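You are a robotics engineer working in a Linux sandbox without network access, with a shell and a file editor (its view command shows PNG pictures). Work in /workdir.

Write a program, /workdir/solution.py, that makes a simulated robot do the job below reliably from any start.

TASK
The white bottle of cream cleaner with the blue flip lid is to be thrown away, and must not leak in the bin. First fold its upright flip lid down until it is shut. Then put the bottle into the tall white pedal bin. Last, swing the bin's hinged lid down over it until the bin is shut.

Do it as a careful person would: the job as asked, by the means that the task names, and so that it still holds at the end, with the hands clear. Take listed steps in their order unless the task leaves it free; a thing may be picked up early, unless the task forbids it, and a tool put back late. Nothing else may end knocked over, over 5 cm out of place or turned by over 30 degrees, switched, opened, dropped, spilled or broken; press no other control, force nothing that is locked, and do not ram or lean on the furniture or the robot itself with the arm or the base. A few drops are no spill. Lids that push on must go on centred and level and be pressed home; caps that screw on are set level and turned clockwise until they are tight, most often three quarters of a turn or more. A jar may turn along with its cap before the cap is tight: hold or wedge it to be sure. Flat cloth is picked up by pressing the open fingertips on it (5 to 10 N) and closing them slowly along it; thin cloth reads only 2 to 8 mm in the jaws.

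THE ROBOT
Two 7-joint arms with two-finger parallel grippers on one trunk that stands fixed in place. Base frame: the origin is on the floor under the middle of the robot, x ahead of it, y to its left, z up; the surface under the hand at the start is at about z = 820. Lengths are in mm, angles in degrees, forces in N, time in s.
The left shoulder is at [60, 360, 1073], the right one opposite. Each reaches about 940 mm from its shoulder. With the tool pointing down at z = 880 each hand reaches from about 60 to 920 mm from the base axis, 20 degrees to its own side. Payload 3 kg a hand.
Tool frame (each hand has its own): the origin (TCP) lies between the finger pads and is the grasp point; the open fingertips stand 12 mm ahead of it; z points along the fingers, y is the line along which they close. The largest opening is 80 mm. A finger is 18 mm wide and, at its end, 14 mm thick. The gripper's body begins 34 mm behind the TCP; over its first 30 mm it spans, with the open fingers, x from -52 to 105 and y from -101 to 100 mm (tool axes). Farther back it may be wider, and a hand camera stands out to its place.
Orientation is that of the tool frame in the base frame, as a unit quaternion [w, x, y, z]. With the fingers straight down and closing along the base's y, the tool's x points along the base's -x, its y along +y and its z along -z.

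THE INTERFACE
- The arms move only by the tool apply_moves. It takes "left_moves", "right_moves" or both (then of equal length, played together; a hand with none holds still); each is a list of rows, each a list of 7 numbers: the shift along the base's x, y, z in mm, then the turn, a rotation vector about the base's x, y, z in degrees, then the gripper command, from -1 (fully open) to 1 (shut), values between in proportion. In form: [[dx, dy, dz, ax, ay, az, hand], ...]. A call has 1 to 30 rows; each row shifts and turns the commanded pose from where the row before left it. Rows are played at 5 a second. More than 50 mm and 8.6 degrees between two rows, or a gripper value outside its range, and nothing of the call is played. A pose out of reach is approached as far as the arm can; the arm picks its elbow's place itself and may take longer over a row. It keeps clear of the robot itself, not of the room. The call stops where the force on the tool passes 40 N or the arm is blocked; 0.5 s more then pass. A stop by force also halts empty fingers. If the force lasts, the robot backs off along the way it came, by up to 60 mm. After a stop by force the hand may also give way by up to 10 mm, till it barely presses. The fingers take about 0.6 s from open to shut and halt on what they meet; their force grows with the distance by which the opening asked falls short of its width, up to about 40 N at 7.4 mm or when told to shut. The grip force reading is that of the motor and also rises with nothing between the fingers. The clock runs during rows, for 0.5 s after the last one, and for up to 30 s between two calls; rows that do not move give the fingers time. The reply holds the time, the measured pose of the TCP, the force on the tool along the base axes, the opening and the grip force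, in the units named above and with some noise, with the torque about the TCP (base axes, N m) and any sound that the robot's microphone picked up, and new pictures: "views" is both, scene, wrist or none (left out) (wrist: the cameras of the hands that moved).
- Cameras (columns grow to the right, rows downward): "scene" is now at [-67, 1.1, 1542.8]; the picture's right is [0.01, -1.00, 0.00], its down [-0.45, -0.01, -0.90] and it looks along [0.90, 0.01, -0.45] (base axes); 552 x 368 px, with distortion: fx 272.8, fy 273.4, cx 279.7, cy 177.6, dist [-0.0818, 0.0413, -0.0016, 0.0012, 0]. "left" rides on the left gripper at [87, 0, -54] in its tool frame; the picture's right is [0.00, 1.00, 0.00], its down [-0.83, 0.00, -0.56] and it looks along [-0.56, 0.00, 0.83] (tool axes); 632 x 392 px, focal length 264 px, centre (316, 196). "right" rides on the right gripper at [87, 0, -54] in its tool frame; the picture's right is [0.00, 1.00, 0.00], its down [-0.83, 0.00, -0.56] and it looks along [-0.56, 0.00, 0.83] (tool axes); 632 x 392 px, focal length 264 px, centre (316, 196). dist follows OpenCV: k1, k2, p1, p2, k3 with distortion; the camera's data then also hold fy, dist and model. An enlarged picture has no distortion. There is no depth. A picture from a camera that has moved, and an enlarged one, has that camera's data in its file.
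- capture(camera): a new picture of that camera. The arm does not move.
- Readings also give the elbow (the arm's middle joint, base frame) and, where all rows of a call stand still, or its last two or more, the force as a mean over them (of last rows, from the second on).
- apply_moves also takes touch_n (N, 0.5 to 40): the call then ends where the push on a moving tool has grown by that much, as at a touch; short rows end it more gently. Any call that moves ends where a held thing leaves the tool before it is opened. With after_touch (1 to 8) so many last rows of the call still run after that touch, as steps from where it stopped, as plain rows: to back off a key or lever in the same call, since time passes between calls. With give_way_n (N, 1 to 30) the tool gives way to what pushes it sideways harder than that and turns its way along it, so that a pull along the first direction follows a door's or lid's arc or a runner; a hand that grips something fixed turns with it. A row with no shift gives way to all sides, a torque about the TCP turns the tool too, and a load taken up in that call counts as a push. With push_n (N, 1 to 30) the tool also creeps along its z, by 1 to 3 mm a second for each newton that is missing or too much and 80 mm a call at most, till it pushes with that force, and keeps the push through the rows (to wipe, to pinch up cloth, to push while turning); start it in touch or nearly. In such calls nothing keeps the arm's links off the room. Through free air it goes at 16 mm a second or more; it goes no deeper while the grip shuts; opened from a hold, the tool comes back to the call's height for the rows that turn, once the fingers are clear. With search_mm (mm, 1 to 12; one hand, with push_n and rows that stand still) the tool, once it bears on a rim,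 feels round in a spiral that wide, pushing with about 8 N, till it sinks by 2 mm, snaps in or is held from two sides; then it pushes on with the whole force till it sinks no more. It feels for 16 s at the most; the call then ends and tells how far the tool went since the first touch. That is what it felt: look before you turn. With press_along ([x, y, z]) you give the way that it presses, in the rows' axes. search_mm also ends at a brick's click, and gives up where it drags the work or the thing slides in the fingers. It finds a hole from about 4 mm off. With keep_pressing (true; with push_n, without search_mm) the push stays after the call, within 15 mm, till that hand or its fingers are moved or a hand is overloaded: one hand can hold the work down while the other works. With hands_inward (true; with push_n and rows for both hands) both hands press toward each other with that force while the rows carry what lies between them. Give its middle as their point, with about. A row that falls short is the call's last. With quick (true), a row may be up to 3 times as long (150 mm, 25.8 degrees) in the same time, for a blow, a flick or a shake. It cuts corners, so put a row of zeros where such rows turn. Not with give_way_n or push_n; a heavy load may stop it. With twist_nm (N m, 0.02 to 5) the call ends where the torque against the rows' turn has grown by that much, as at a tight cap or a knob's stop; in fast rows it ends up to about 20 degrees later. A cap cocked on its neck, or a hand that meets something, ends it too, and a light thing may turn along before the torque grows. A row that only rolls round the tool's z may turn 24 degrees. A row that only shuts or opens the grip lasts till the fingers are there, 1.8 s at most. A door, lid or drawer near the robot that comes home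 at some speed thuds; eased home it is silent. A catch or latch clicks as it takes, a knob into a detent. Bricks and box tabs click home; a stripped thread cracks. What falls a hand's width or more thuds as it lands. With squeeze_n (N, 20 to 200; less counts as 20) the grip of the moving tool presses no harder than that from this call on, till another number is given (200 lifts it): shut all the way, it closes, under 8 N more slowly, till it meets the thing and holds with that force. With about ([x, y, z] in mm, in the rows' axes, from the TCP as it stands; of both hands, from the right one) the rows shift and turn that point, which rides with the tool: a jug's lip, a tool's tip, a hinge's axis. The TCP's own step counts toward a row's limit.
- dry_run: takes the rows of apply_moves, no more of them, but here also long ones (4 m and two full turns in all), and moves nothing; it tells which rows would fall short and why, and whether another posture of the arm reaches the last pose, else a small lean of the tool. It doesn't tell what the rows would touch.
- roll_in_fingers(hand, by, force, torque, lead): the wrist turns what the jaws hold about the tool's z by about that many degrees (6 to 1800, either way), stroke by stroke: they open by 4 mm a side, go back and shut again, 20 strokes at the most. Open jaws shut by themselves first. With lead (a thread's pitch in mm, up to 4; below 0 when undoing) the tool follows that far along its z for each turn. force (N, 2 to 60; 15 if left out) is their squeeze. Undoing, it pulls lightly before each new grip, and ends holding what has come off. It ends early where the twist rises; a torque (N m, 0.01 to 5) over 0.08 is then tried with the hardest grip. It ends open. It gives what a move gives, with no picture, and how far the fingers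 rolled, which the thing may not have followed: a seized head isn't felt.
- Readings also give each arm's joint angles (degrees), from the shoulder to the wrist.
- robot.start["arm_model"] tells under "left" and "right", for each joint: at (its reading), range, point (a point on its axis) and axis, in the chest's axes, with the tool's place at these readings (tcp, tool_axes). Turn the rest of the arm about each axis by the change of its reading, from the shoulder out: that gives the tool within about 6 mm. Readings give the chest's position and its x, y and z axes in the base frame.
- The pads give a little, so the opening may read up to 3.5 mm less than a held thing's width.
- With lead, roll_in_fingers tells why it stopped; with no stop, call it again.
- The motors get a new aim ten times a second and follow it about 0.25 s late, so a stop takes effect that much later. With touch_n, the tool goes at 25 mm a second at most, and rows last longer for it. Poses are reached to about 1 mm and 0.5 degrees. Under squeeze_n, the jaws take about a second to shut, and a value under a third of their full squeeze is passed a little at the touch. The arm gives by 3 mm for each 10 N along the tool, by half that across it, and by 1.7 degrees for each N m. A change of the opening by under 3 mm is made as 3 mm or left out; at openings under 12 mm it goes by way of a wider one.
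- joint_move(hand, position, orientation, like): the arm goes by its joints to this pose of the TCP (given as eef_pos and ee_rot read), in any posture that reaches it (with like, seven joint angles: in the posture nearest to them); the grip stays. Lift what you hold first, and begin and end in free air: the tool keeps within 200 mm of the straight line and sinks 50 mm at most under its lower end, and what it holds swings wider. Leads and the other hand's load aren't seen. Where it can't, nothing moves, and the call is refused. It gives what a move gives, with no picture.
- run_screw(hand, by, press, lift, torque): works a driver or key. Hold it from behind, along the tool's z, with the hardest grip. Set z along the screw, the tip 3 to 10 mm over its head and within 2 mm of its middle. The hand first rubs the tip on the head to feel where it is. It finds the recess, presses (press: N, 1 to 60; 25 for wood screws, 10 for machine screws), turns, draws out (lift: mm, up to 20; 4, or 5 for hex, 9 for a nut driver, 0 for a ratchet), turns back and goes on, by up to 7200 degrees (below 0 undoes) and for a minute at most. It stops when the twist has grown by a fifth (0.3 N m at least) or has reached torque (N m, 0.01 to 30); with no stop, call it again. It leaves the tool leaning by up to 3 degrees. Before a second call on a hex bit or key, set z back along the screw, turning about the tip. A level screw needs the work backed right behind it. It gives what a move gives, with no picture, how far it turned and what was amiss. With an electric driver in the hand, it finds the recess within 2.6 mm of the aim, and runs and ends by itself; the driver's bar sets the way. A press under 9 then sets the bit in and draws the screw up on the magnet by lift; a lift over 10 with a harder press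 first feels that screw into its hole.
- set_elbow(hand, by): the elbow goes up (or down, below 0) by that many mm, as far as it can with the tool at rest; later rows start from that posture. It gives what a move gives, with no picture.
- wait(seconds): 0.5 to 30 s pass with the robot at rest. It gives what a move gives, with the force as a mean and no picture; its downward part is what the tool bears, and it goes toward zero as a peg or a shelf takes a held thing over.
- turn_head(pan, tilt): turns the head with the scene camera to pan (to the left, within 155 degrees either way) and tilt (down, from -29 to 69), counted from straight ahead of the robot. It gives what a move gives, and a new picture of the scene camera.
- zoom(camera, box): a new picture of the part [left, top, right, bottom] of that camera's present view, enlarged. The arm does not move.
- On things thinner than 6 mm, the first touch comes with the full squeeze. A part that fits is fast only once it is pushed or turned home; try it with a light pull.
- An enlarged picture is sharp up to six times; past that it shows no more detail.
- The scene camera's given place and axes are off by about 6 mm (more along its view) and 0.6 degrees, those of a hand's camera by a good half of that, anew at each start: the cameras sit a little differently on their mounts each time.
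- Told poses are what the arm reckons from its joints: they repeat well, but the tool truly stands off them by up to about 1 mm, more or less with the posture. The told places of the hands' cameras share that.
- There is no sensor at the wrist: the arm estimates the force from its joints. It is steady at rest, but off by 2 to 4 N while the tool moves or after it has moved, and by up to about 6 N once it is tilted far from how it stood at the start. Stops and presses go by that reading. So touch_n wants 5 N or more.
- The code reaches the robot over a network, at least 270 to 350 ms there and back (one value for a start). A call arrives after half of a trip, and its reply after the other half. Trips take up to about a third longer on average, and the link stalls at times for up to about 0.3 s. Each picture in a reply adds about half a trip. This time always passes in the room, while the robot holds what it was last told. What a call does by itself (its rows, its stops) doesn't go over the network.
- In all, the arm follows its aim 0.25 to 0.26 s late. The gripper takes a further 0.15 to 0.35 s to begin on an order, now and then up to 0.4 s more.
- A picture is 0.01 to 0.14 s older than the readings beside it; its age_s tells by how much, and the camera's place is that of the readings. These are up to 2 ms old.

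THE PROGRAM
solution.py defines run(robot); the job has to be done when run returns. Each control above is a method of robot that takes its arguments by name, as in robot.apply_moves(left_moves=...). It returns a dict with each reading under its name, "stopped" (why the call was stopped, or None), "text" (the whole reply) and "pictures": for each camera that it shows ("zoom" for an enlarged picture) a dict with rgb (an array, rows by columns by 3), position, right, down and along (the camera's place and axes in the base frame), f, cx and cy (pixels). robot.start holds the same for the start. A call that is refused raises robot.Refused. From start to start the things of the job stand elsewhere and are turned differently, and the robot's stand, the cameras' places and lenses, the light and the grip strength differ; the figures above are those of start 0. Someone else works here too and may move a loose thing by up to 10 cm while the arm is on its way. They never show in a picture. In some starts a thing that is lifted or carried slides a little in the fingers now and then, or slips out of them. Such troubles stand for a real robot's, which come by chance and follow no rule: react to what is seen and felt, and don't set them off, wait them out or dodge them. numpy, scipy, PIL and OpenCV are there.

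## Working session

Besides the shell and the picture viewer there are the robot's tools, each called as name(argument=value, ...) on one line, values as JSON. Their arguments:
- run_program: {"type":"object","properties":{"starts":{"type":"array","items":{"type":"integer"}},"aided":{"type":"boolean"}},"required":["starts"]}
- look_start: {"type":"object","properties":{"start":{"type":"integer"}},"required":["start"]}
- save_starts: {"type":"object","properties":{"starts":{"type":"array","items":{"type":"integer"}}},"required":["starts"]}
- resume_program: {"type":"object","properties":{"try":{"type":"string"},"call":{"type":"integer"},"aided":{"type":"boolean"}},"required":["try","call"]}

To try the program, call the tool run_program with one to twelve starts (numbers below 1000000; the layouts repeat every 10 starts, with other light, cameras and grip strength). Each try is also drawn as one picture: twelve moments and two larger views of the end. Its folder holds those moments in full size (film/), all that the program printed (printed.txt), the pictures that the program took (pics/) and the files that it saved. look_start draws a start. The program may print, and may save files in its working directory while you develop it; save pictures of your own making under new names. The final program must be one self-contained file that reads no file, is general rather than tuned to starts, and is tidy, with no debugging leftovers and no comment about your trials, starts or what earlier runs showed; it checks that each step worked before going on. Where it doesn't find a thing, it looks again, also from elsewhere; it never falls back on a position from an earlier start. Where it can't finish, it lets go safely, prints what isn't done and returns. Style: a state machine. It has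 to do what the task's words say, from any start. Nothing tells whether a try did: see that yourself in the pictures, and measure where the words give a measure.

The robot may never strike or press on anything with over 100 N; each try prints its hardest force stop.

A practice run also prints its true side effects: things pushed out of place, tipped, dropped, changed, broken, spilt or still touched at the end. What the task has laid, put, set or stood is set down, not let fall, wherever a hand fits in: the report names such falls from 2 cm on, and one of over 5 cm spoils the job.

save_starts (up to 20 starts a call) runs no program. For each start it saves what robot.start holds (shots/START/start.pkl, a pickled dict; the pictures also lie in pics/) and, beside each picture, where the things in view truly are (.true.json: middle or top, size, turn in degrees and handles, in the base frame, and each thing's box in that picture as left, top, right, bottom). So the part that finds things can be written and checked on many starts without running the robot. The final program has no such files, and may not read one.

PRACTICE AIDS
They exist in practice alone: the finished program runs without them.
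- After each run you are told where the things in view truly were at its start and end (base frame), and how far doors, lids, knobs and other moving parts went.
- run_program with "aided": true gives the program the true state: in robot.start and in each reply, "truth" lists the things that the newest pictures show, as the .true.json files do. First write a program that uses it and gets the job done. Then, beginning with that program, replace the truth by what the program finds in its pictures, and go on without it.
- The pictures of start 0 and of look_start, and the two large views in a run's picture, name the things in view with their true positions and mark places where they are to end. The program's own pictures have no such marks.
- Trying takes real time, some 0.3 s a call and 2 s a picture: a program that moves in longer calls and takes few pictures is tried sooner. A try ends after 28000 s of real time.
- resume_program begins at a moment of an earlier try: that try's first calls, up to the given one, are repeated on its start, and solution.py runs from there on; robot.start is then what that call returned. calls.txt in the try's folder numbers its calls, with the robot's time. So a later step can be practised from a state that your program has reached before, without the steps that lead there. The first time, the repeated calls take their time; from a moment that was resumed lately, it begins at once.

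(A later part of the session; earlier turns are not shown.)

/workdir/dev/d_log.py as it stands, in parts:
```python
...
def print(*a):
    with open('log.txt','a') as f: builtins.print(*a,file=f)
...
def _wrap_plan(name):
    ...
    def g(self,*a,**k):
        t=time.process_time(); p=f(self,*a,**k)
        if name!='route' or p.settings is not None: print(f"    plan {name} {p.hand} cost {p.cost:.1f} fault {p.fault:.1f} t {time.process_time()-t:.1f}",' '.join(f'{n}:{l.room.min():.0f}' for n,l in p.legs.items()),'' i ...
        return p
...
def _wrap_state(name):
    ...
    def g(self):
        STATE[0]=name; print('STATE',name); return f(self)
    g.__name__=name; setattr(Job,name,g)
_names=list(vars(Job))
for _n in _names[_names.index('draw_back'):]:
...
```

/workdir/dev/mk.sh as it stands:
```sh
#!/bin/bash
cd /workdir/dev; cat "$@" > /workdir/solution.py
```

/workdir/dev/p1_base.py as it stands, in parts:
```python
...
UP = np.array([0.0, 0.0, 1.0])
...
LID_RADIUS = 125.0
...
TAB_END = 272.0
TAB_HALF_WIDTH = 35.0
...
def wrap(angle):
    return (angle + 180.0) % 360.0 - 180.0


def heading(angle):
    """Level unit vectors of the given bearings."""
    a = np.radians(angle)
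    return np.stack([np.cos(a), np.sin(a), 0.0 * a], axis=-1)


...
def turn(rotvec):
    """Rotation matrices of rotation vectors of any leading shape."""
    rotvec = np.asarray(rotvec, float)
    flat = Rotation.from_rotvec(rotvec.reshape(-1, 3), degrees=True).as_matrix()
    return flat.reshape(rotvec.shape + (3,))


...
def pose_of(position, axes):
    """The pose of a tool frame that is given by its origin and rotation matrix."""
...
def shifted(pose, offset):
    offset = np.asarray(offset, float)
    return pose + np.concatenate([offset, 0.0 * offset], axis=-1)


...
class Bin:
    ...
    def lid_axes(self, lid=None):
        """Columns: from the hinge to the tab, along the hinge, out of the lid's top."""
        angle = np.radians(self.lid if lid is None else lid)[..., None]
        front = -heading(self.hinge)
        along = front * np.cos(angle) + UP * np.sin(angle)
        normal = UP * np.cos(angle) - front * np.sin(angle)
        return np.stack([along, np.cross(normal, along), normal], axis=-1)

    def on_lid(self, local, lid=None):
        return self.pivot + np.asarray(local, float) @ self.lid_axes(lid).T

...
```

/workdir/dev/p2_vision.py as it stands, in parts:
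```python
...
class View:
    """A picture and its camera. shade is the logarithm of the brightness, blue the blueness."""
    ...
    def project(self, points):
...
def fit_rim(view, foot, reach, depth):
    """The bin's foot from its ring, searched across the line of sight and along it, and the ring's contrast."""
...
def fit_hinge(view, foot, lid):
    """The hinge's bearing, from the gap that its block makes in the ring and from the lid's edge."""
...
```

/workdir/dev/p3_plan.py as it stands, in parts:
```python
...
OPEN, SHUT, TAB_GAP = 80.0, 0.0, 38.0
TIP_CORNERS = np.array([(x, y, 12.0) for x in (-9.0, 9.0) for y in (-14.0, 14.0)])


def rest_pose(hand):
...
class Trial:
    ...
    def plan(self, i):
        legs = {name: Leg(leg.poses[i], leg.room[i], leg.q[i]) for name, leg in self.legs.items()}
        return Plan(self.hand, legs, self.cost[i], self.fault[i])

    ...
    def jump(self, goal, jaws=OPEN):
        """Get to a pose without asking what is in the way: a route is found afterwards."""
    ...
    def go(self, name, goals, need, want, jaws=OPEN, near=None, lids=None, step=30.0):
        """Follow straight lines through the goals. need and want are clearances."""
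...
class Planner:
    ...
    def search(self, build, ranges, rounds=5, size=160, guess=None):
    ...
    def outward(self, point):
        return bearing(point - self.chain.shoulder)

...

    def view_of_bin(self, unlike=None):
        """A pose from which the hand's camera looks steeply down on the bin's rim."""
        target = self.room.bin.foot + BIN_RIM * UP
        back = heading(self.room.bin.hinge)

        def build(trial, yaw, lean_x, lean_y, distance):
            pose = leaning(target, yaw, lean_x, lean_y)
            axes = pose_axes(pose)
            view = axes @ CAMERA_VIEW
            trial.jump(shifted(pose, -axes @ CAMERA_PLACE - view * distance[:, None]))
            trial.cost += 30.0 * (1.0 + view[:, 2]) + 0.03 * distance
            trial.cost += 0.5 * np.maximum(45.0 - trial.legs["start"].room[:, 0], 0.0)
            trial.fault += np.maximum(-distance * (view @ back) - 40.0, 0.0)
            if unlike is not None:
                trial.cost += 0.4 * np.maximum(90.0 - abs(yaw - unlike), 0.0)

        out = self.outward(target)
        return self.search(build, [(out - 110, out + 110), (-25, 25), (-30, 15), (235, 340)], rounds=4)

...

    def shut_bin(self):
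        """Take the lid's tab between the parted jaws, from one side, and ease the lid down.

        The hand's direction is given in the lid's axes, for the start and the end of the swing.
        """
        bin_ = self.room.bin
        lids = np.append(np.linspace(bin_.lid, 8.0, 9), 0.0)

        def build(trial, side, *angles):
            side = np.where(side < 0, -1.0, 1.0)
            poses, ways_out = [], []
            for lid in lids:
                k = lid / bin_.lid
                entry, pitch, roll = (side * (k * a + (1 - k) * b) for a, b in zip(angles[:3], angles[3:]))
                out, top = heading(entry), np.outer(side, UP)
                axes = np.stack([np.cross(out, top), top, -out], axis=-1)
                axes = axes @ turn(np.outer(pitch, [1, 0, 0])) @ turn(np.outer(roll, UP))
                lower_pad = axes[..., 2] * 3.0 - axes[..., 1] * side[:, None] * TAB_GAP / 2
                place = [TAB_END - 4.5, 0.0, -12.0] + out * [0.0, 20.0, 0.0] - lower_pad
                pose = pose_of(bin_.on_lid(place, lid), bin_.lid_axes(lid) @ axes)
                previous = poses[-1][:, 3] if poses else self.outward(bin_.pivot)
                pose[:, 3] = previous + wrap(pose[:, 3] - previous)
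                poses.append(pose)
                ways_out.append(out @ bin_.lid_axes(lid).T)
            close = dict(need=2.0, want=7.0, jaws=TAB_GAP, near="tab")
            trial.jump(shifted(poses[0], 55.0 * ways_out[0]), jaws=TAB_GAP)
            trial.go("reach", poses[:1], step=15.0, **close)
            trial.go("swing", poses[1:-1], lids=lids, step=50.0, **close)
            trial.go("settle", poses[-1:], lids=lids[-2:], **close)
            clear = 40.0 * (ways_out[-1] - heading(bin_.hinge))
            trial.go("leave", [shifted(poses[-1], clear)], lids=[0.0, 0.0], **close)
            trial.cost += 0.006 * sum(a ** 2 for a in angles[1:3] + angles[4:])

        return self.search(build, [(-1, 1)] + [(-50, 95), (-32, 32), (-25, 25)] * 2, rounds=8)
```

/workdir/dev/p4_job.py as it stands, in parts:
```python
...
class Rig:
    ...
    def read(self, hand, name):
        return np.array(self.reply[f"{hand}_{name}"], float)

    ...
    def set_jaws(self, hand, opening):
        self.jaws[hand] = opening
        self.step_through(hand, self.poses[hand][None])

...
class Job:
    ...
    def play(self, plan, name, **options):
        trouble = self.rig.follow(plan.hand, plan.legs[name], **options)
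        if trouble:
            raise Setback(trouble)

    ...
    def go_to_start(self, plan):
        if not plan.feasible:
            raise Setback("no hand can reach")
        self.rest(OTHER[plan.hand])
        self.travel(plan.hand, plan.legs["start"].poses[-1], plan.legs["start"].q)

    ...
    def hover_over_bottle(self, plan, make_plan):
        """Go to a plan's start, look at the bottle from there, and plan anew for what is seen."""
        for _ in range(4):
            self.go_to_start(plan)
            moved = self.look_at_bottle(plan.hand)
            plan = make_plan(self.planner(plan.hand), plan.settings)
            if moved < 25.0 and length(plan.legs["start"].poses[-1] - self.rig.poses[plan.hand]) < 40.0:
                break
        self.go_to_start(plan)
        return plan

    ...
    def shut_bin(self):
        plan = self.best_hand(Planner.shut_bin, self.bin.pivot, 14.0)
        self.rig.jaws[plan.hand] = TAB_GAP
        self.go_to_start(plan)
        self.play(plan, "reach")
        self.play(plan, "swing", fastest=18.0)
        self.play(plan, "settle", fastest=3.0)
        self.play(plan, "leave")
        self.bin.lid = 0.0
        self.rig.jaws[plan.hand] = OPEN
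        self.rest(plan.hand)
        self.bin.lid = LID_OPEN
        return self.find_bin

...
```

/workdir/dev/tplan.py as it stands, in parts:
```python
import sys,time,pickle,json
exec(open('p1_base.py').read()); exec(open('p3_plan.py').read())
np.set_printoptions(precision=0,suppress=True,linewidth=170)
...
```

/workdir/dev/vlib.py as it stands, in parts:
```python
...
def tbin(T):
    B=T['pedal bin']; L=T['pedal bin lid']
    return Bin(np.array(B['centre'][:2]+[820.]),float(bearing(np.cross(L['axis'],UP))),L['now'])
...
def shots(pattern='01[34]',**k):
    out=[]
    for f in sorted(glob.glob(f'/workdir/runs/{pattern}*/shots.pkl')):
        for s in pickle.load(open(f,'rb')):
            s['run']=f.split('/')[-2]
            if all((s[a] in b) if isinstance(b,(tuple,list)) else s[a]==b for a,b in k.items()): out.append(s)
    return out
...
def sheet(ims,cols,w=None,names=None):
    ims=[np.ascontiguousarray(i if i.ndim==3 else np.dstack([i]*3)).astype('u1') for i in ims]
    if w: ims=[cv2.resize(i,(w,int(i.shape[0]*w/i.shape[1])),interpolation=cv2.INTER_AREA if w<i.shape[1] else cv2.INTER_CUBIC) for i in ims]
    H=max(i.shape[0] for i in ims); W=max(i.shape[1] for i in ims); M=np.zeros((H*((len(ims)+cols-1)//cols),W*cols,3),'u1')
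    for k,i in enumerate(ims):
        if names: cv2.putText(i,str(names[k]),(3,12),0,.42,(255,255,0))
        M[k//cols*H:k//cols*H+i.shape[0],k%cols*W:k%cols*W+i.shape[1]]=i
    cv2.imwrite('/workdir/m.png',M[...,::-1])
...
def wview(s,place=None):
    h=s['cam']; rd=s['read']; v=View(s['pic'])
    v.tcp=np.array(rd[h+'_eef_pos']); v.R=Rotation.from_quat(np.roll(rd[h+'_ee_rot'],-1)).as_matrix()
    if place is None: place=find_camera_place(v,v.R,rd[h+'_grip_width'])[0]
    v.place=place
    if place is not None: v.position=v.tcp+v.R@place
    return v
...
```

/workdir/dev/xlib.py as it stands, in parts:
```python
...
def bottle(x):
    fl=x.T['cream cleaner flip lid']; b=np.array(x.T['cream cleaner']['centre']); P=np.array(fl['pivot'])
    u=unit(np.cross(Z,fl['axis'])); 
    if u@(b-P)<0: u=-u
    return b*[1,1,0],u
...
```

```bash
cd /workdir/dev; cat > e11.py <<'EOF'
exec(open('/workdir/dev/vlib.py').read())
S=shots('017_start23')
for s in S: print(s['state'],s['call'],s['cam'],s['zoom'])
s=[s for s in S if s['call']==45][0]
for n in ('pedal bin','pedal bin lid'): print(s['truth'][n])
for s in S:
    if s['state']=='look_into_bin':
        v=wview(s); B=tbin(s['truth'])
        foot,c=fit_rim(v,B.foot,50.,30.)
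        print(s['call'],foot,c,fit_hinge(v,foot,94.),B)
ims=[]
for s in S:
    if s['call'] in (43,54,45):
        v=View(s['pic']) if s['cam']=='scene' else wview(s); B=tbin(s['truth']); im=np.ascontiguousarray(v.rgb).copy()
        for p in [(250,-35,0),(272,-35,0),(272,35,0),(250,35,0)]:
            x,y=v.project(B.on_lid(p)); cv2.circle(im,(int(x),int(y)),2,(255,0,0),-1)
        ims.append(im)
sheet(ims,2)
EOF
python3 e11.py
```

```text
find_bin 3 scene False
find_bin 4 scene True
look_into_bin 6 left False
find_bottle 8 scene False
find_bottle 9 scene True
fold_flip_lid 11 right False
fold_flip_lid 19 right False
put_in_bin 21 right False
put_in_bin 23 scene False
look_into_bin 33 left False
find_bin 42 scene False
find_bin 43 scene True
look_into_bin 45 left False
find_bin 53 scene False
find_bin 54 scene True
look_into_bin 56 left False
find_bin 65 scene False
{'name': 'pedal bin', 'centre': [500.0, 190.0, 992.0], 'size': [250.0, 250.0, 345.0], 'yaw': -90.0, 'tilt': 0, 'foot_top_z': [820.0, 1165.0]}
{'name': 'pedal bin lid', 'centre': [648.0, 190.0, 1294.0], 'handles': [[645.0, 190.0, 1430.0]], 'moves': 'turns', 'axis': [0.0, 1.0, 0.0], 'pivot': [625.0, 190.0, 1169.0], 'now': 94.0, 'shut_open': [0.0, 94.0]}
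6 [498.5 188.9 820. ] 0.48299804 0.0 Bin(foot=array([500., 190., 820.]), hinge=0.0, lid=94.0)
33 [498.  189.3 819.5] 0.48934805 -0.5 Bin(foot=array([500., 190., 820.]), hinge=0.0, lid=94.0)
45 [499.2 188.7 818.6] 0.49086615 0.0 Bin(foot=array([500., 190., 820.]), hinge=0.0, lid=94.0)
56 [498.9 189.2 819.8] 0.48788944 0.0 Bin(foot=array([500., 190., 820.]), hinge=0.0, lid=89.9)
```

View /workdir/m.png

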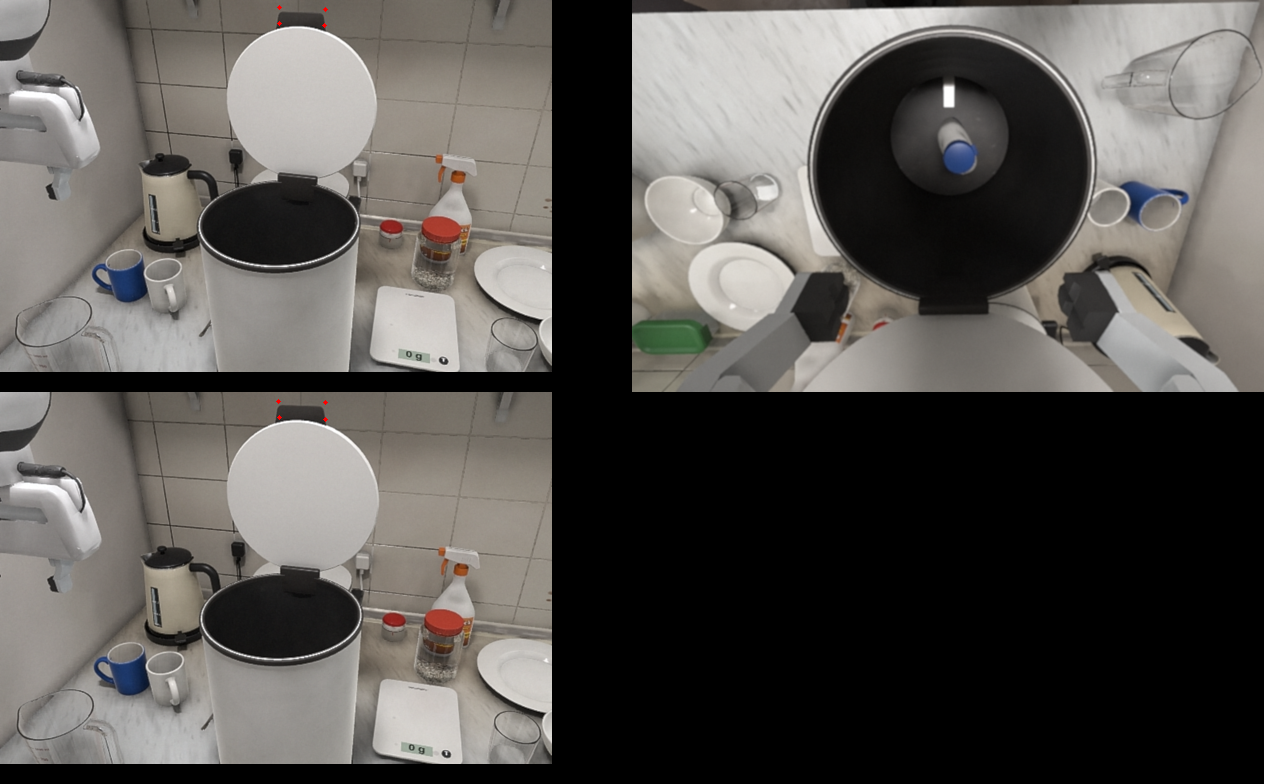

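```bash
cd /workdir/dev; python3 - <<'EOF'
import re
s=open('p3_plan.py').read()
a=s.index('    def shut_bin(self):')
s=s[:a]+'''    def shut_bin(self):
        """Take the lid's tab between the parted jaws and ease the lid down.

        The upper pad pushes the lid off its stop, then the lower one bears it. The hand's
        direction is given in the lid's axes, for the start and for the end of the swing.
        """
        bin_ = self.room.bin
        lids = np.append(np.linspace(bin_.lid, 8.0, 9), 0.0)

        def build(trial, side, deeper, *angles):
            side = np.where(side < 0, -1.0, 1.0)
            poses, ways_out = [], []
            for lid in lids:
                k = lid / bin_.lid
                entry, pitch, roll = (side * (k * a + (1 - k) * b) for a, b in zip(angles[:3], angles[3:]))
                out, top = heading(entry), np.outer(side, UP)
                axes = np.stack([np.cross(out, top), top, -out], axis=-1)
                axes = axes @ turn(np.outer(pitch, [1, 0, 0])) @ turn(np.outer(roll, UP))
                gap = axes[..., 1] * side[:, None] * TAB_GAP
                lower_pad = np.stack([TAB_END - 4.5 - k * deeper, 18.0 * out[:, 1], 0.0 * side - 12.0], axis=-1)
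                if lid > 50.0:
                    along, across, _ = (lower_pad + gap).T
                    trial.fault += np.maximum(along - TAB_END + 7.0, 0.0) + np.maximum(abs(across) - 25.0, 0.0)
                place = lower_pad + gap / 2 - 3.0 * axes[..., 2]
                pose = pose_of(bin_.on_lid(place, lid), bin_.lid_axes(lid) @ axes)
                previous = poses[-1][:, 3] if poses else self.outward(bin_.pivot)
                pose[:, 3] = previous + wrap(pose[:, 3] - previous)
                poses.append(pose)
                ways_out.append(out @ bin_.lid_axes(lid).T)
            close = dict(need=2.0, want=7.0, near="tab")
            trial.jump(shifted(poses[0], 70.0 * ways_out[0]))
            trial.go("reach", poses[:1], step=15.0, **close)
            trial.go("swing", poses[1:-1], jaws=TAB_GAP, lids=lids, step=50.0, **close)
            trial.go("settle", poses[-1:], jaws=TAB_GAP, lids=lids[-2:], **close)
            clear = 40.0 * (ways_out[-1] - heading(bin_.hinge))
            trial.go("leave", [shifted(poses[-1], clear)], jaws=TAB_GAP, lids=[0.0, 0.0], **close)
            trial.cost += 0.006 * sum(a ** 2 for a in angles[1:3] + angles[4:]) + 0.1 * abs(deeper - 8.0)

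        return self.search(build, [(-1, 1), (0, 25)] + [(-50, 95), (-32, 32), (-25, 25)] * 2, rounds=8)
'''
s=s.replace("def view_of_bin(self, unlike=None):","def view_of_bin(self):").replace("""            if unlike is not None:
                trial.cost += 0.4 * np.maximum(90.0 - abs(yaw - unlike), 0.0)
""","")
open('p3_plan.py','w').write(s)
s=open('p4_job.py').read()
s=s.replace("""        self.rig.jaws[plan.hand] = TAB_GAP
        self.go_to_start(plan)
        self.play(plan, "reach")
""","""        self.go_to_start(plan)
        self.play(plan, "reach")
        self.rig.set_jaws(plan.hand, TAB_GAP)
""")
open('p4_job.py','w').write(s)
EOF
cat tplan.py
```

```text
import sys,time,pickle,json
exec(open('p1_base.py').read()); exec(open('p3_plan.py').read())
np.set_printoptions(precision=0,suppress=True,linewidth=170)
def load(s):
    d=pickle.load(open(f'../shots/{s}/start.pkl','rb'))
    t=json.load(open(f'../shots/{s}/pics/000_scene.true.json')); t=t['things'] if 'things' in t else t
    T={k['name']:k for k in t}
    b=T['cream cleaner']; B=T['pedal bin']
    return d,Bottle(np.array(b['centre'][:2]+[820.]),b['yaw']-90,100.),Bin(np.array(B['centre'][:2]+[820.]),B['yaw']+90,94.)
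def planners(d,bot,bn):
    ch={h:Chain(d,h) for h in SIDE}; Q={}
    for h in SIDE:
        q=np.radians([d[h+'_joint angles']]); p0=make_pose(d[h+'_eef_pos'],0.)
        for k in np.linspace(0,1,12):
            p=(p0+k*(rest_pose(h)-p0))[None]; q,_=ch[h].follow(q,p[:,:3],pose_axes(p))
        Q[h]=q
    out={}
    for h in SIDE:
        o='left' if h=='right' else 'right'
        body=ch[o].body(Q[o])[0]; idx=[1,4,7,10,13,28,30,32,33,39]
        other=np.c_[body[idx],ch[o].radii[idx]+25]
        out[h]=Planner(h,ch[h],Q[h][0],rest_pose(h),Room(bn,bot,other),np.random.default_rng(0))
    return out
def show(tag,p,t0,full=False):
    print(f'  {tag:6s}{p.hand:6s} cost {p.cost:5.1f} fault {p.fault:6.1f} t {time.time()-t0:.1f}',' '.join(f'{n}:{l.room.min():.0f}' for n,l in p.legs.items()),p.legs['start'].poses[-1] if 'start' in p.legs else '')
    if full:
        for n,l in p.legs.items(): print('       ',n,l.poses[-1],np.degrees(l.q))
if __name__=='__main__':
  for s in map(int,sys.argv[2:]):
    d,bot,bn=load(s); P=planners(d,bot,bn); print('layout',s)
    for h,p in P.items():
        for k,f in dict(f=lambda:p.fold(bot),v=p.view_of_bin,c=lambda:p.carry(bot),s=p.shut_bin).items():
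            if k not in sys.argv[1]: continue
            p.room.bottle=None if k=='s' else bot
            t0=time.time(); pl=f(); show(k,pl,t0,'F' in sys.argv[1] and pl.feasible)
            if pl.feasible and 'r' in sys.argv[1]:
                t0=time.time(); l=pl.legs['start']; show(' route',p.route(l.poses[-1],posture=l.q),t0)
```

```bash
cd /workdir/dev; python3 - <<'EOF'
s=open('tplan.py').read()
s=s.replace("exec(open('p3_plan.py').read())","exec(open('p2_vision.py').read()); exec(open('p3_plan.py').read())")
s=s.replace("idx=[1,4,7,10,13,28,30,32,33,39]","idx=[1, 4, 7, 10, 13, 19, 32, 36, 37, 42, 45]").replace("radii[idx]+25","radii[idx]+50")
s=s.replace("p.legs['start'].poses[-1] if 'start' in p.legs else '')","p.settings)")
open('tplan.py','w').write(s)
EOF
python3 tplan.py sr 0 1 2 3 4 5 6 7 8 9
```

```text
layout 0
  s     left   cost   5.2 fault    0.0 t 2.3 start:56 reach:31 swing:11 settle:6 leave:31 [  0.   8. -24.   1.  -1. -35.   8.  -4.]
   routeleft   cost   1.6 fault    0.0 t 0.0 route:44 None
  s     right  cost  94.3 fault   76.3 t 2.8 start:25 reach:-1 swing:-1 settle:6 leave:19 [ -1.  25.  94. -31.  -5.  -7.   9.   8.]
layout 1
  s     left   cost  14.6 fault    0.0 t 2.5 start:48 reach:10 swing:9 settle:7 leave:22 [ 1. 10. 72. -9. -6. 49. 27. -4.]
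   routeleft   cost   3.5 fault    0.0 t 0.0 route:45 None
  s     right  cost   9.0 fault    0.0 t 2.4 start:52 reach:31 swing:10 settle:7 leave:26 [ 0.  8. 49. -1.  0. 72.  4.  7.]
   routeright  cost   3.4 fault    0.0 t 0.0 route:46 None
layout 2
  s     left   cost  10.8 fault    0.0 t 2.4 start:23 reach:20 swing:8 settle:6 leave:26 [  1.  16. -47. -19.   3.  72.   5.   8.]
   routeleft   cost   3.9 fault    0.0 t 0.0 route:23 None
  s     right  cost  12.1 fault    0.0 t 2.4 start:24 reach:9 swing:7 settle:6 leave:25 [  0.  18.  72. -12. -19.  73.   8.   7.]
   routeright  cost   4.6 fault    0.0 t 0.0 route:24 None
layout 3
  s     left   cost  12.1 fault    0.0 t 2.5 start:23 reach:23 swing:8 settle:6 leave:10 [  0.  16. -40. -19.   5.  76.  11.  -1.]
   routeleft   cost   4.0 fault    0.0 t 0.0 route:23 None
  s     right  cost  16.4 fault    0.0 t 2.3 start:27 reach:8 swing:7 settle:6 leave:25 [  1.  18.  73. -13. -20.  71.  23.  -2.]
   routeright  cost   4.5 fault    0.0 t 0.0 route:27 None
layout 4
  s     left   cost  82.5 fault   14.2 t 2.4 start:38 reach:3 swing:2 settle:4 leave:14 [ -1.   0.  95. -24.   9.  32.  25.  22.]
  s     right  cost 104.8 fault  454.8 t 2.8 start:23 reach:-16 swing:-18 settle:5 leave:15 [  1.  24.  95. -31. -19.  61.  32.   6.]
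layout 5
  s     left   cost  88.0 fault   11.0 t 2.9 start:37 reach:2 swing:2 settle:5 leave:15 [ -1.   1.  95. -22.  10.   6.  32.   1.]
  s     right  cost 114.5 fault  543.1 t 2.6 start:28 reach:3 swing:-14 settle:3 leave:11 [  1.  13.  87. -30. -19.  41.  25.  25.]
layout 6
  s     left   cost   5.5 fault    0.0 t 2.3 start:55 reach:31 swing:11 settle:7 leave:31 [  1.   8. -30.   1.  -1. -27.   9.  -3.]
   routeleft   cost   1.8 fault    0.0 t 0.0 route:51 None
  s     right  cost  69.5 fault   12.6 t 2.8 start:28 reach:1 swing:3 settle:5 leave:15 [ -1.  25.  82. -28.  -9. -50.  31.  -5.]
layout 7
  s     left   cost   5.2 fault    0.0 t 2.3 start:55 reach:31 swing:11 settle:7 leave:19 [ -1.   8. -28.   0.  -1.   2.   5.  -0.]
   routeleft   cost   2.1 fault    0.0 t 1.1 route:45 [-26. -17.  43.  -7.   2. -12. -27.  -9.  33.   8.  -4.   8.]
  s     right  cost  50.1 fault    4.1 t 2.5 start:52 reach:12 swing:-2 settle:3 leave:9 [  1.   0.  72.  -1.  15.  91.  22. -14.]
layout 8
  s     left   cost  21.5 fault    0.0 t 1.8 start:26 reach:6 swing:8 settle:7 leave:25 [ -1.  17.  73. -15. -12.  20.  17.   6.]
   routeleft   cost   3.3 fault    0.0 t 0.0 route:26 None
  s     right  cost  14.0 fault    0.0 t 2.1 start:23 reach:7 swing:7 settle:8 leave:19 [  1.  16.  74. -11. -17.  72.   8.  16.]
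   routeright  cost   5.1 fault    0.0 t 0.0 route:23 None
layout 9
  s     left   cost  15.8 fault    0.0 t 2.1 start:24 reach:11 swing:8 settle:7 leave:24 [ -1.  13.  70. -15.  -9.  28.  21.  -2.]
   routeleft   cost   4.1 fault    0.0 t 0.0 route:24 None
  s     right  cost  33.2 fault    0.3 t 2.0 start:29 reach:7 swing:6 settle:5 leave:15 [  1.  25.  72. -23. -24.  49.  32.   3.]
   routeright  cost   4.2 fault    0.0 t 0.0 route:29 None
```

```bash
cd /workdir; grep -h "plan shut_bin" runs/01[4567]*/log.txt | cut -c1-170 | head -30; grep -l "plan shut_bin" runs/01[4567]*/log.txt; sed -n '/STATE shut_bin/,$p' runs/014_start5/log.txt | cut -c1-200
```

```text
    plan shut_bin right cost 122.9 fault 5.9 t 1.2 start:24 reach:1 swing:1 settle:-0 leave:27 [0, 94, 21, -25, 92, 32, -20] q [38, -1, -13, 86, 159, 0, -2]
    plan shut_bin left cost 10.9 fault 0.0 t 1.2 start:34 reach:11 swing:13 settle:7 leave:32 [1, 78, -5, -6, -22, 5, -13] q [48, 21, -7, 62, -63, 46, -109]
    plan shut_bin left cost 21.7 fault 0.0 t 1.1 start:24 reach:12 swing:7 settle:6 leave:22 [-1, 50, -20, -14, 90, 32, -7] q [-18, 5, 22, 68, 44, 83, 94]
    plan shut_bin right cost 8.8 fault 0.0 t 1.2 start:29 reach:12 swing:12 settle:6 leave:31 [0, -50, -24, 1, 37, 7, 1] q [9, 26, 37, 47, 6, 64, -41]
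    plan shut_bin left cost 20.2 fault 0.0 t 1.3 start:24 reach:7 swing:7 settle:6 leave:6 [-1, 92, -31, -11, 46, 23, -14] q [-32, 40, 56, 53, 49, 50, 96]
    plan shut_bin right cost 65.1 fault 724.7 t 1.1 start:30 reach:13 swing:5 settle:3 leave:22 [0, -46, -32, -18, 6, 26, -23] q [28, 42, 11, 26, 1, 89, -15]
    plan shut_bin right cost 8.1 fault 0.0 t 1.3 start:35 reach:15 swing:14 settle:7 leave:26 [1, 35, -2, 0, 71, 3, 4] q [20, -16, 24, 83, -18, 86, -133]
    plan shut_bin left cost 17.9 fault 0.0 t 1.3 start:24 reach:12 swing:7 settle:7 leave:18 [-1, 56, -19, -14, 85, 32, -4] q [-15, 15, 20, 57, 45, 82, 96]
    plan shut_bin right cost 8.2 fault 0.0 t 1.3 start:26 reach:8 swing:8 settle:7 leave:26 [1, 83, -11, -16, 70, 8, 6] q [-2, 25, 39, 64, 60, 48, 91]
    plan shut_bin left cost 13.1 fault 0.0 t 1.2 start:26 reach:7 swing:7 settle:7 leave:25 [0, 82, -9, -9, 76, 7, 1] q [-15, 26, 16, 56, 73, 85, 94]
    plan shut_bin left cost 5.1 fault 0.0 t 2.1 start:40 reach:15 swing:14 settle:7 leave:30 [1, -23, 1, -1, -50, 5, -5] q [-2, 10, 6, 47, 0, 99, 11]
    plan shut_bin left cost 21.0 fault 0.0 t 1.8 start:23 reach:12 swing:7 settle:6 leave:22 [0, 53, -19, -13, 90, 32, -7] q [-8, 4, 3, 69, 51, 87, 91]
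    plan shut_bin right cost 10.8 fault 0.0 t 1.9 start:25 reach:8 swing:8 settle:7 leave:26 [1, 83, -9, -17, 73, 12, -1] q [2, 19, 38, 72, 64, 44, 89]
    plan shut_bin left cost 21.0 fault 0.0 t 1.7 start:24 reach:12 swing:6 settle:7 leave:22 [0, 52, -20, -11, 89, 32, -6] q [-8, 4, 4, 68, 49, 87, 93]
    plan shut_bin right cost 13.3 fault 0.0 t 1.4 start:29 reach:12 swing:11 settle:7 leave:8 [-1, -50, -32, -4, 3, 4, -1] q [32, 25, 9, 46, 11, 57, -33]
    plan shut_bin left cost 20.9 fault 0.0 t 2.4 start:24 reach:12 swing:7 settle:6 leave:22 [0, 53, -19, -15, 90, 32, -7] q [-8, 4, 4, 69, 51, 88, 88]
    plan shut_bin right cost 10.7 fault 0.0 t 2.4 start:25 reach:8 swing:7 settle:7 leave:26 [0, 82, -9, -12, 75, 14, -1] q [44, 17, -18, 69, 83, 55, 91]
runs/014_start1/log.txt
runs/014_start2/log.txt
runs/014_start5/log.txt
runs/014_start7/log.txt
runs/014_start8/log.txt
runs/014_start9/log.txt
runs/017_start20/log.txt
runs/017_start23/log.txt
STATE shut_bin
    plan shut_bin left cost 20.2 fault 0.0 t 1.3 start:24 reach:7 swing:7 settle:6 leave:6 [-1, 92, -31, -11, 46, 23, -14] q [-32, 40, 56, 53, 49, 50, 96]
    plan shut_bin right cost 65.1 fault 724.7 t 1.1 start:30 reach:13 swing:5 settle:3 leave:22 [0, -46, -32, -18, 6, 26, -23] q [28, 42, 11, 26, 1, 89, -15]
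    plan route left cost 4.5 fault 0.0 t 1.1 route:30  q [-32, 39, 54, 53, 50, 51, 96]
  #34 [85.6] left 24r p [ 845.8  277.1 1437.7] F [0.6, 1.0, 1.8] w 37.9 0.0 q [-30, 38, 50, 54, 54, 51, 95] 
  #35 capture {'camera': 'left'}
  #36 [88.6] left 4r p [ 846.4  221.3 1438.1] F [-0.3, 0.9, 1.8] w 37.9 0.1 q [-25, 38, 50, 54, 53, 46, 95] 
  #37 [95.4] left 30r p [ 595.5  206.5 1313.9] F [-0.8, -0.4, 0.7] w 38.1 0.5 q [-64, -30, 50, 120, 94, 87, 8] 
        TRUTH bottle [702.0, 190.0, 947.0] tilt 0 flip -0.0 bin [700.0, 190.0] -90.0 lid 28.3
  #38 [98.2] left 6r p [ 559.8  199.3 1213.6] F [-0.5, 0.2, -0.3] w 38.1 0.3 q [-58, -48, 51, 140, 105, 76, -14] 
        TRUTH bottle [702.0, 190.0, 947.0] tilt 0 flip -0.0 bin [700.0, 190.0] -90.0 lid 6.0
  #39 [101.6] left 13r p [ 557.3  196.5 1175.1] F [0.3, 1.2, 1.5] w 37.9 0.2 q [-57, -51, 55, 145, 112, 70, -22] 
        TRUTH bottle [702.0, 190.0, 947.0] tilt 0 flip -0.0 bin [700.0, 190.0] -90.0 lid -0.0
  #40 [103.9] left 7r p [ 489.5  225.2 1175.8] F [0.6, 0.2, 1.1] w 37.9 0.1 q [-48, -61, 44, 157, 108, 75, -20] 
  #41 [110.5] left 28r p [ 299.3  426.7 1302.2] F [-0.2, 0.7, 1.6] w 37.9 0.1 q [-57, -56, 19, 126, 16, 108, -41] 
  #42 capture {'camera': 'scene'}
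```

```bash
cd /workdir/dev; python3 - <<'EOF'
s=open('p3_plan.py').read()
a=s.index('    def shut_bin(self):')
s=s[:a]+'''    def shut_bin(self):
        """Take the lid's edge between the parted jaws and ease it down, at last by its tab.

        The upper finger pushes the lid off its stop, then the lower one bears it. The hand's
        direction is given in the lid's axes, for the start and for the end of the swing.
        """
        bin_ = self.room.bin
        lids = np.append(np.linspace(bin_.lid, 8.0, 9), 0.0)

        def overlap(pad, axes):
            r, a, _ = np.moveaxis(pad[:, None] + PAD_CORNERS @ axes.swapaxes(1, 2), -1, 0)
            on_tab = np.minimum(TAB_END - r, TAB_HALF_WIDTH - abs(a))
            return np.maximum(on_tab, LID_RADIUS - np.hypot(r - LID_RADIUS, a)).max(axis=1)

        def build(trial, side, deeper, aside, *angles):
            side = np.where(side < 0, -1.0, 1.0)
            poses, ways_out, overlaps = [], [], []
            for lid in lids:
                k = lid / bin_.lid
                entry, pitch, roll = (side * (k * a + (1 - k) * b) for a, b in zip(angles[:3], angles[3:]))
                out, top = heading(entry), np.outer(side, UP)
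                axes = np.stack([np.cross(out, top), top, -out], axis=-1)
                axes = axes @ turn(np.outer(pitch, [1, 0, 0])) @ turn(np.outer(roll, UP))
                gap = axes[..., 1] * side[:, None] * TAB_GAP
                lower_pad = np.stack([TAB_END - 4.5 - k * deeper, (18.0 + k * k * aside) * out[:, 1],
                                      np.full(len(side), -12.0)], axis=-1)
                overlaps += [overlap(lower_pad + gap, axes)] * int(lid > 50.0)
                overlaps += [overlap(lower_pad, axes)] * int(lid < 85.0)
                pose = pose_of(bin_.on_lid(lower_pad + gap / 2 - 3.0 * axes[..., 2], lid), bin_.lid_axes(lid) @ axes)
                previous = poses[-1][:, 3] if poses else self.outward(bin_.pivot)
                pose[:, 3] = previous + wrap(pose[:, 3] - previous)
                poses.append(pose)
                ways_out.append(out @ bin_.lid_axes(lid).T)
            close = dict(need=2.0, want=7.0, near="tab")
            trial.jump(shifted(poses[0], 70.0 * ways_out[0]))
            trial.go("reach", poses[:1], step=15.0, **close)
            trial.go("swing", poses[1:-1], jaws=TAB_GAP, lids=lids, step=50.0, **close)
            trial.go("settle", poses[-1:], jaws=TAB_GAP, lids=lids[-2:], **close)
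            clear = 40.0 * (ways_out[-1] - heading(bin_.hinge))
            trial.go("leave", [shifted(poses[-1], clear)], jaws=TAB_GAP, lids=[0.0, 0.0], **close)
            hold = np.min(overlaps, axis=0)
            trial.fault += np.maximum(9.0 - hold, 0.0)
            trial.cost += 2.0 * np.maximum(13.0 - hold, 0.0) + 0.03 * (abs(deeper - 8.0) + abs(aside))
            trial.cost += 0.006 * sum(a ** 2 for a in angles[1:3] + angles[4:])

        ranges = [(-1, 1), (0, 90), (-15, 90)] + [(-50, 95), (-32, 32), (-25, 25)] * 2
        return self.search(build, ranges, rounds=10)
'''
s=s.replace("TIP_CORNERS = np.array([(x, y, 12.0) for x in (-9.0, 9.0) for y in (-14.0, 14.0)])\n","TIP_CORNERS = np.array([(x, y, 12.0) for x in (-9.0, 9.0) for y in (-14.0, 14.0)])\nPAD_CORNERS = np.array([(x, 0.0, z) for x in (-9.0, 9.0) for z in (-3.0, 8.0)])\n")
open('p3_plan.py','w').write(s)
EOF
python3 tplan.py sr 0 1 2 3 4 > a.txt & python3 tplan.py sr 5 6 7 8 9 > b.txt; wait; cat a.txt b.txt | grep -v "route.*None"
```

```text
layout 0
  s     left   cost   5.2 fault    0.0 t 2.3 start:57 reach:31 swing:12 settle:7 leave:31 [  0.   6.   0. -24.   0.   0. -36.   7.  -6.]
  s     right  cost  27.8 fault    0.0 t 2.4 start:23 reach:18 swing:5 settle:6 leave:29 [ -0.  57.  52.  71. -27.  -2.  -8.  12. -15.]
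layout 1
  s     left   cost  11.7 fault    0.0 t 2.4 start:54 reach:11 swing:10 settle:8 leave:25 [  1.   6.   5.  74.  -4.  -2. -22.  18.  -4.]
  s     right  cost   9.0 fault    0.0 t 2.5 start:52 reach:30 swing:10 settle:7 leave:26 [ 1.  7.  0. 51. -2. -1. 71.  3.  8.]
layout 2
  s     left   cost  11.1 fault    0.0 t 2.3 start:23 reach:23 swing:8 settle:7 leave:23 [  1.  22.   0. -39. -19.  -2.  71.  13.   7.]
  s     right  cost  14.3 fault    0.0 t 2.1 start:32 reach:19 swing:8 settle:6 leave:12 [ -1.  43.  36. -50. -23.   4.  -6.  12.   1.]
layout 3
  s     left   cost  11.9 fault    0.0 t 2.2 start:24 reach:19 swing:8 settle:6 leave:21 [  1.  36.  14. -31. -20.   3.  74.   9.  13.]
  s     right  cost  13.7 fault    0.0 t 1.9 start:24 reach:18 swing:8 settle:6 leave:27 [ -1.  42.  37. -50. -17.   9. -14.  15. -10.]
layout 4
  s     left   cost  31.7 fault    0.0 t 2.4 start:31 reach:12 swing:4 settle:6 leave:25 [ -1.  43.  33.  81. -32.  -5.  63.   8.  10.]
   routeleft   cost   3.5 fault    0.0 t 0.9 route:31 [ -9.  32.   8.  -7.  -1.  -5.   4. -13.   7.   9.  -5.  -8.]
  s     right  cost  66.4 fault    2.0 t 2.0 start:36 reach:16 swing:-0 settle:6 leave:15 [  1.  71.  67.  94. -28.  -4.  42.  18.  17.]
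layout 5
  s     left   cost  18.9 fault    0.0 t 2.6 start:33 reach:7 swing:7 settle:7 leave:27 [ -1.   2. -10.  89. -32.  -4.  31.  11.  12.]
  s     right  cost  84.2 fault    5.4 t 2.5 start:42 reach:22 swing:-3 settle:4 leave:22 [  0.  90.  83.  95. -32.  13.  39.  23.   1.]
layout 6
  s     left   cost   5.5 fault    0.0 t 2.3 start:55 reach:31 swing:11 settle:6 leave:32 [  0.   7.   0. -30.   1.  -0. -27.   6.  -5.]
  s     right  cost  18.0 fault    0.0 t 2.6 start:34 reach:17 swing:7 settle:6 leave:24 [ -1.  45.  47.  77. -19.   3. -44.  12. -12.]
layout 7
  s     left   cost   5.2 fault    0.0 t 2.2 start:56 reach:31 swing:10 settle:7 leave:19 [ -0.   8.  -0. -26.   0.  -2.   4.   4.   0.]
   routeleft   cost   2.1 fault    0.0 t 0.9 route:45 [ -4. -37.  29.  -4.   3.   2. -54.   5.  10.  -2.  -3.   5.]
  s     right  cost  40.8 fault    0.0 t 2.1 start:22 reach:15 swing:3 settle:4 leave:18 [  1.  50.  62.  91. -15.   5.  70. -28.  16.]
   routeright  cost   4.7 fault    0.0 t 1.0 route:22 [-26. -86.  20. -16.  -1.  -5.  29. -11.  84.   3.   1.   3.]
layout 8
  s     left   cost  12.6 fault    0.0 t 2.4 start:24 reach:19 swing:8 settle:6 leave:24 [  1.  38.  30. -50. -19.  -0.  49.  13.  10.]
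  s     right  cost  17.6 fault    0.0 t 2.3 start:33 reach:20 swing:7 settle:5 leave:34 [ -1.  50.  51. -50. -23.   8.   1.   7.   4.]
layout 9
  s     left   cost  16.7 fault    0.0 t 2.1 start:46 reach:11 swing:8 settle:6 leave:23 [-0. 38. 37. 78. -6. -7. 24. 23. -4.]
  s     right  cost  19.5 fault    0.0 t 2.0 start:46 reach:13 swing:6 settle:5 leave:23 [ 1. 47. 48. 79. -8. -9. 55. 26. -3.]
```

```bash
cd /workdir/dev; python3 - <<'EOF'
s=open('d_log.py').read()
s=s.replace("STATE[0]=name; print('STATE',name); return f(self)","""STATE[0]=name; print('STATE',name)
        try: return f(self)
        finally: print('    EST',*([self.bottle.foot,round(float(self.bottle.facing)),round(float(self.bottle.flip))] if self.bottle else []),'|',*([self.bin.foot,round(float(self.bin.hinge),1),self.bin.lid] if self.bin else []))""")
open('d_log.py','w').write(s)
EOF
./mk.sh p1_base.py p2_vision.py p3_plan.py p4_job.py d_log.py
```

```text
(no output)
```

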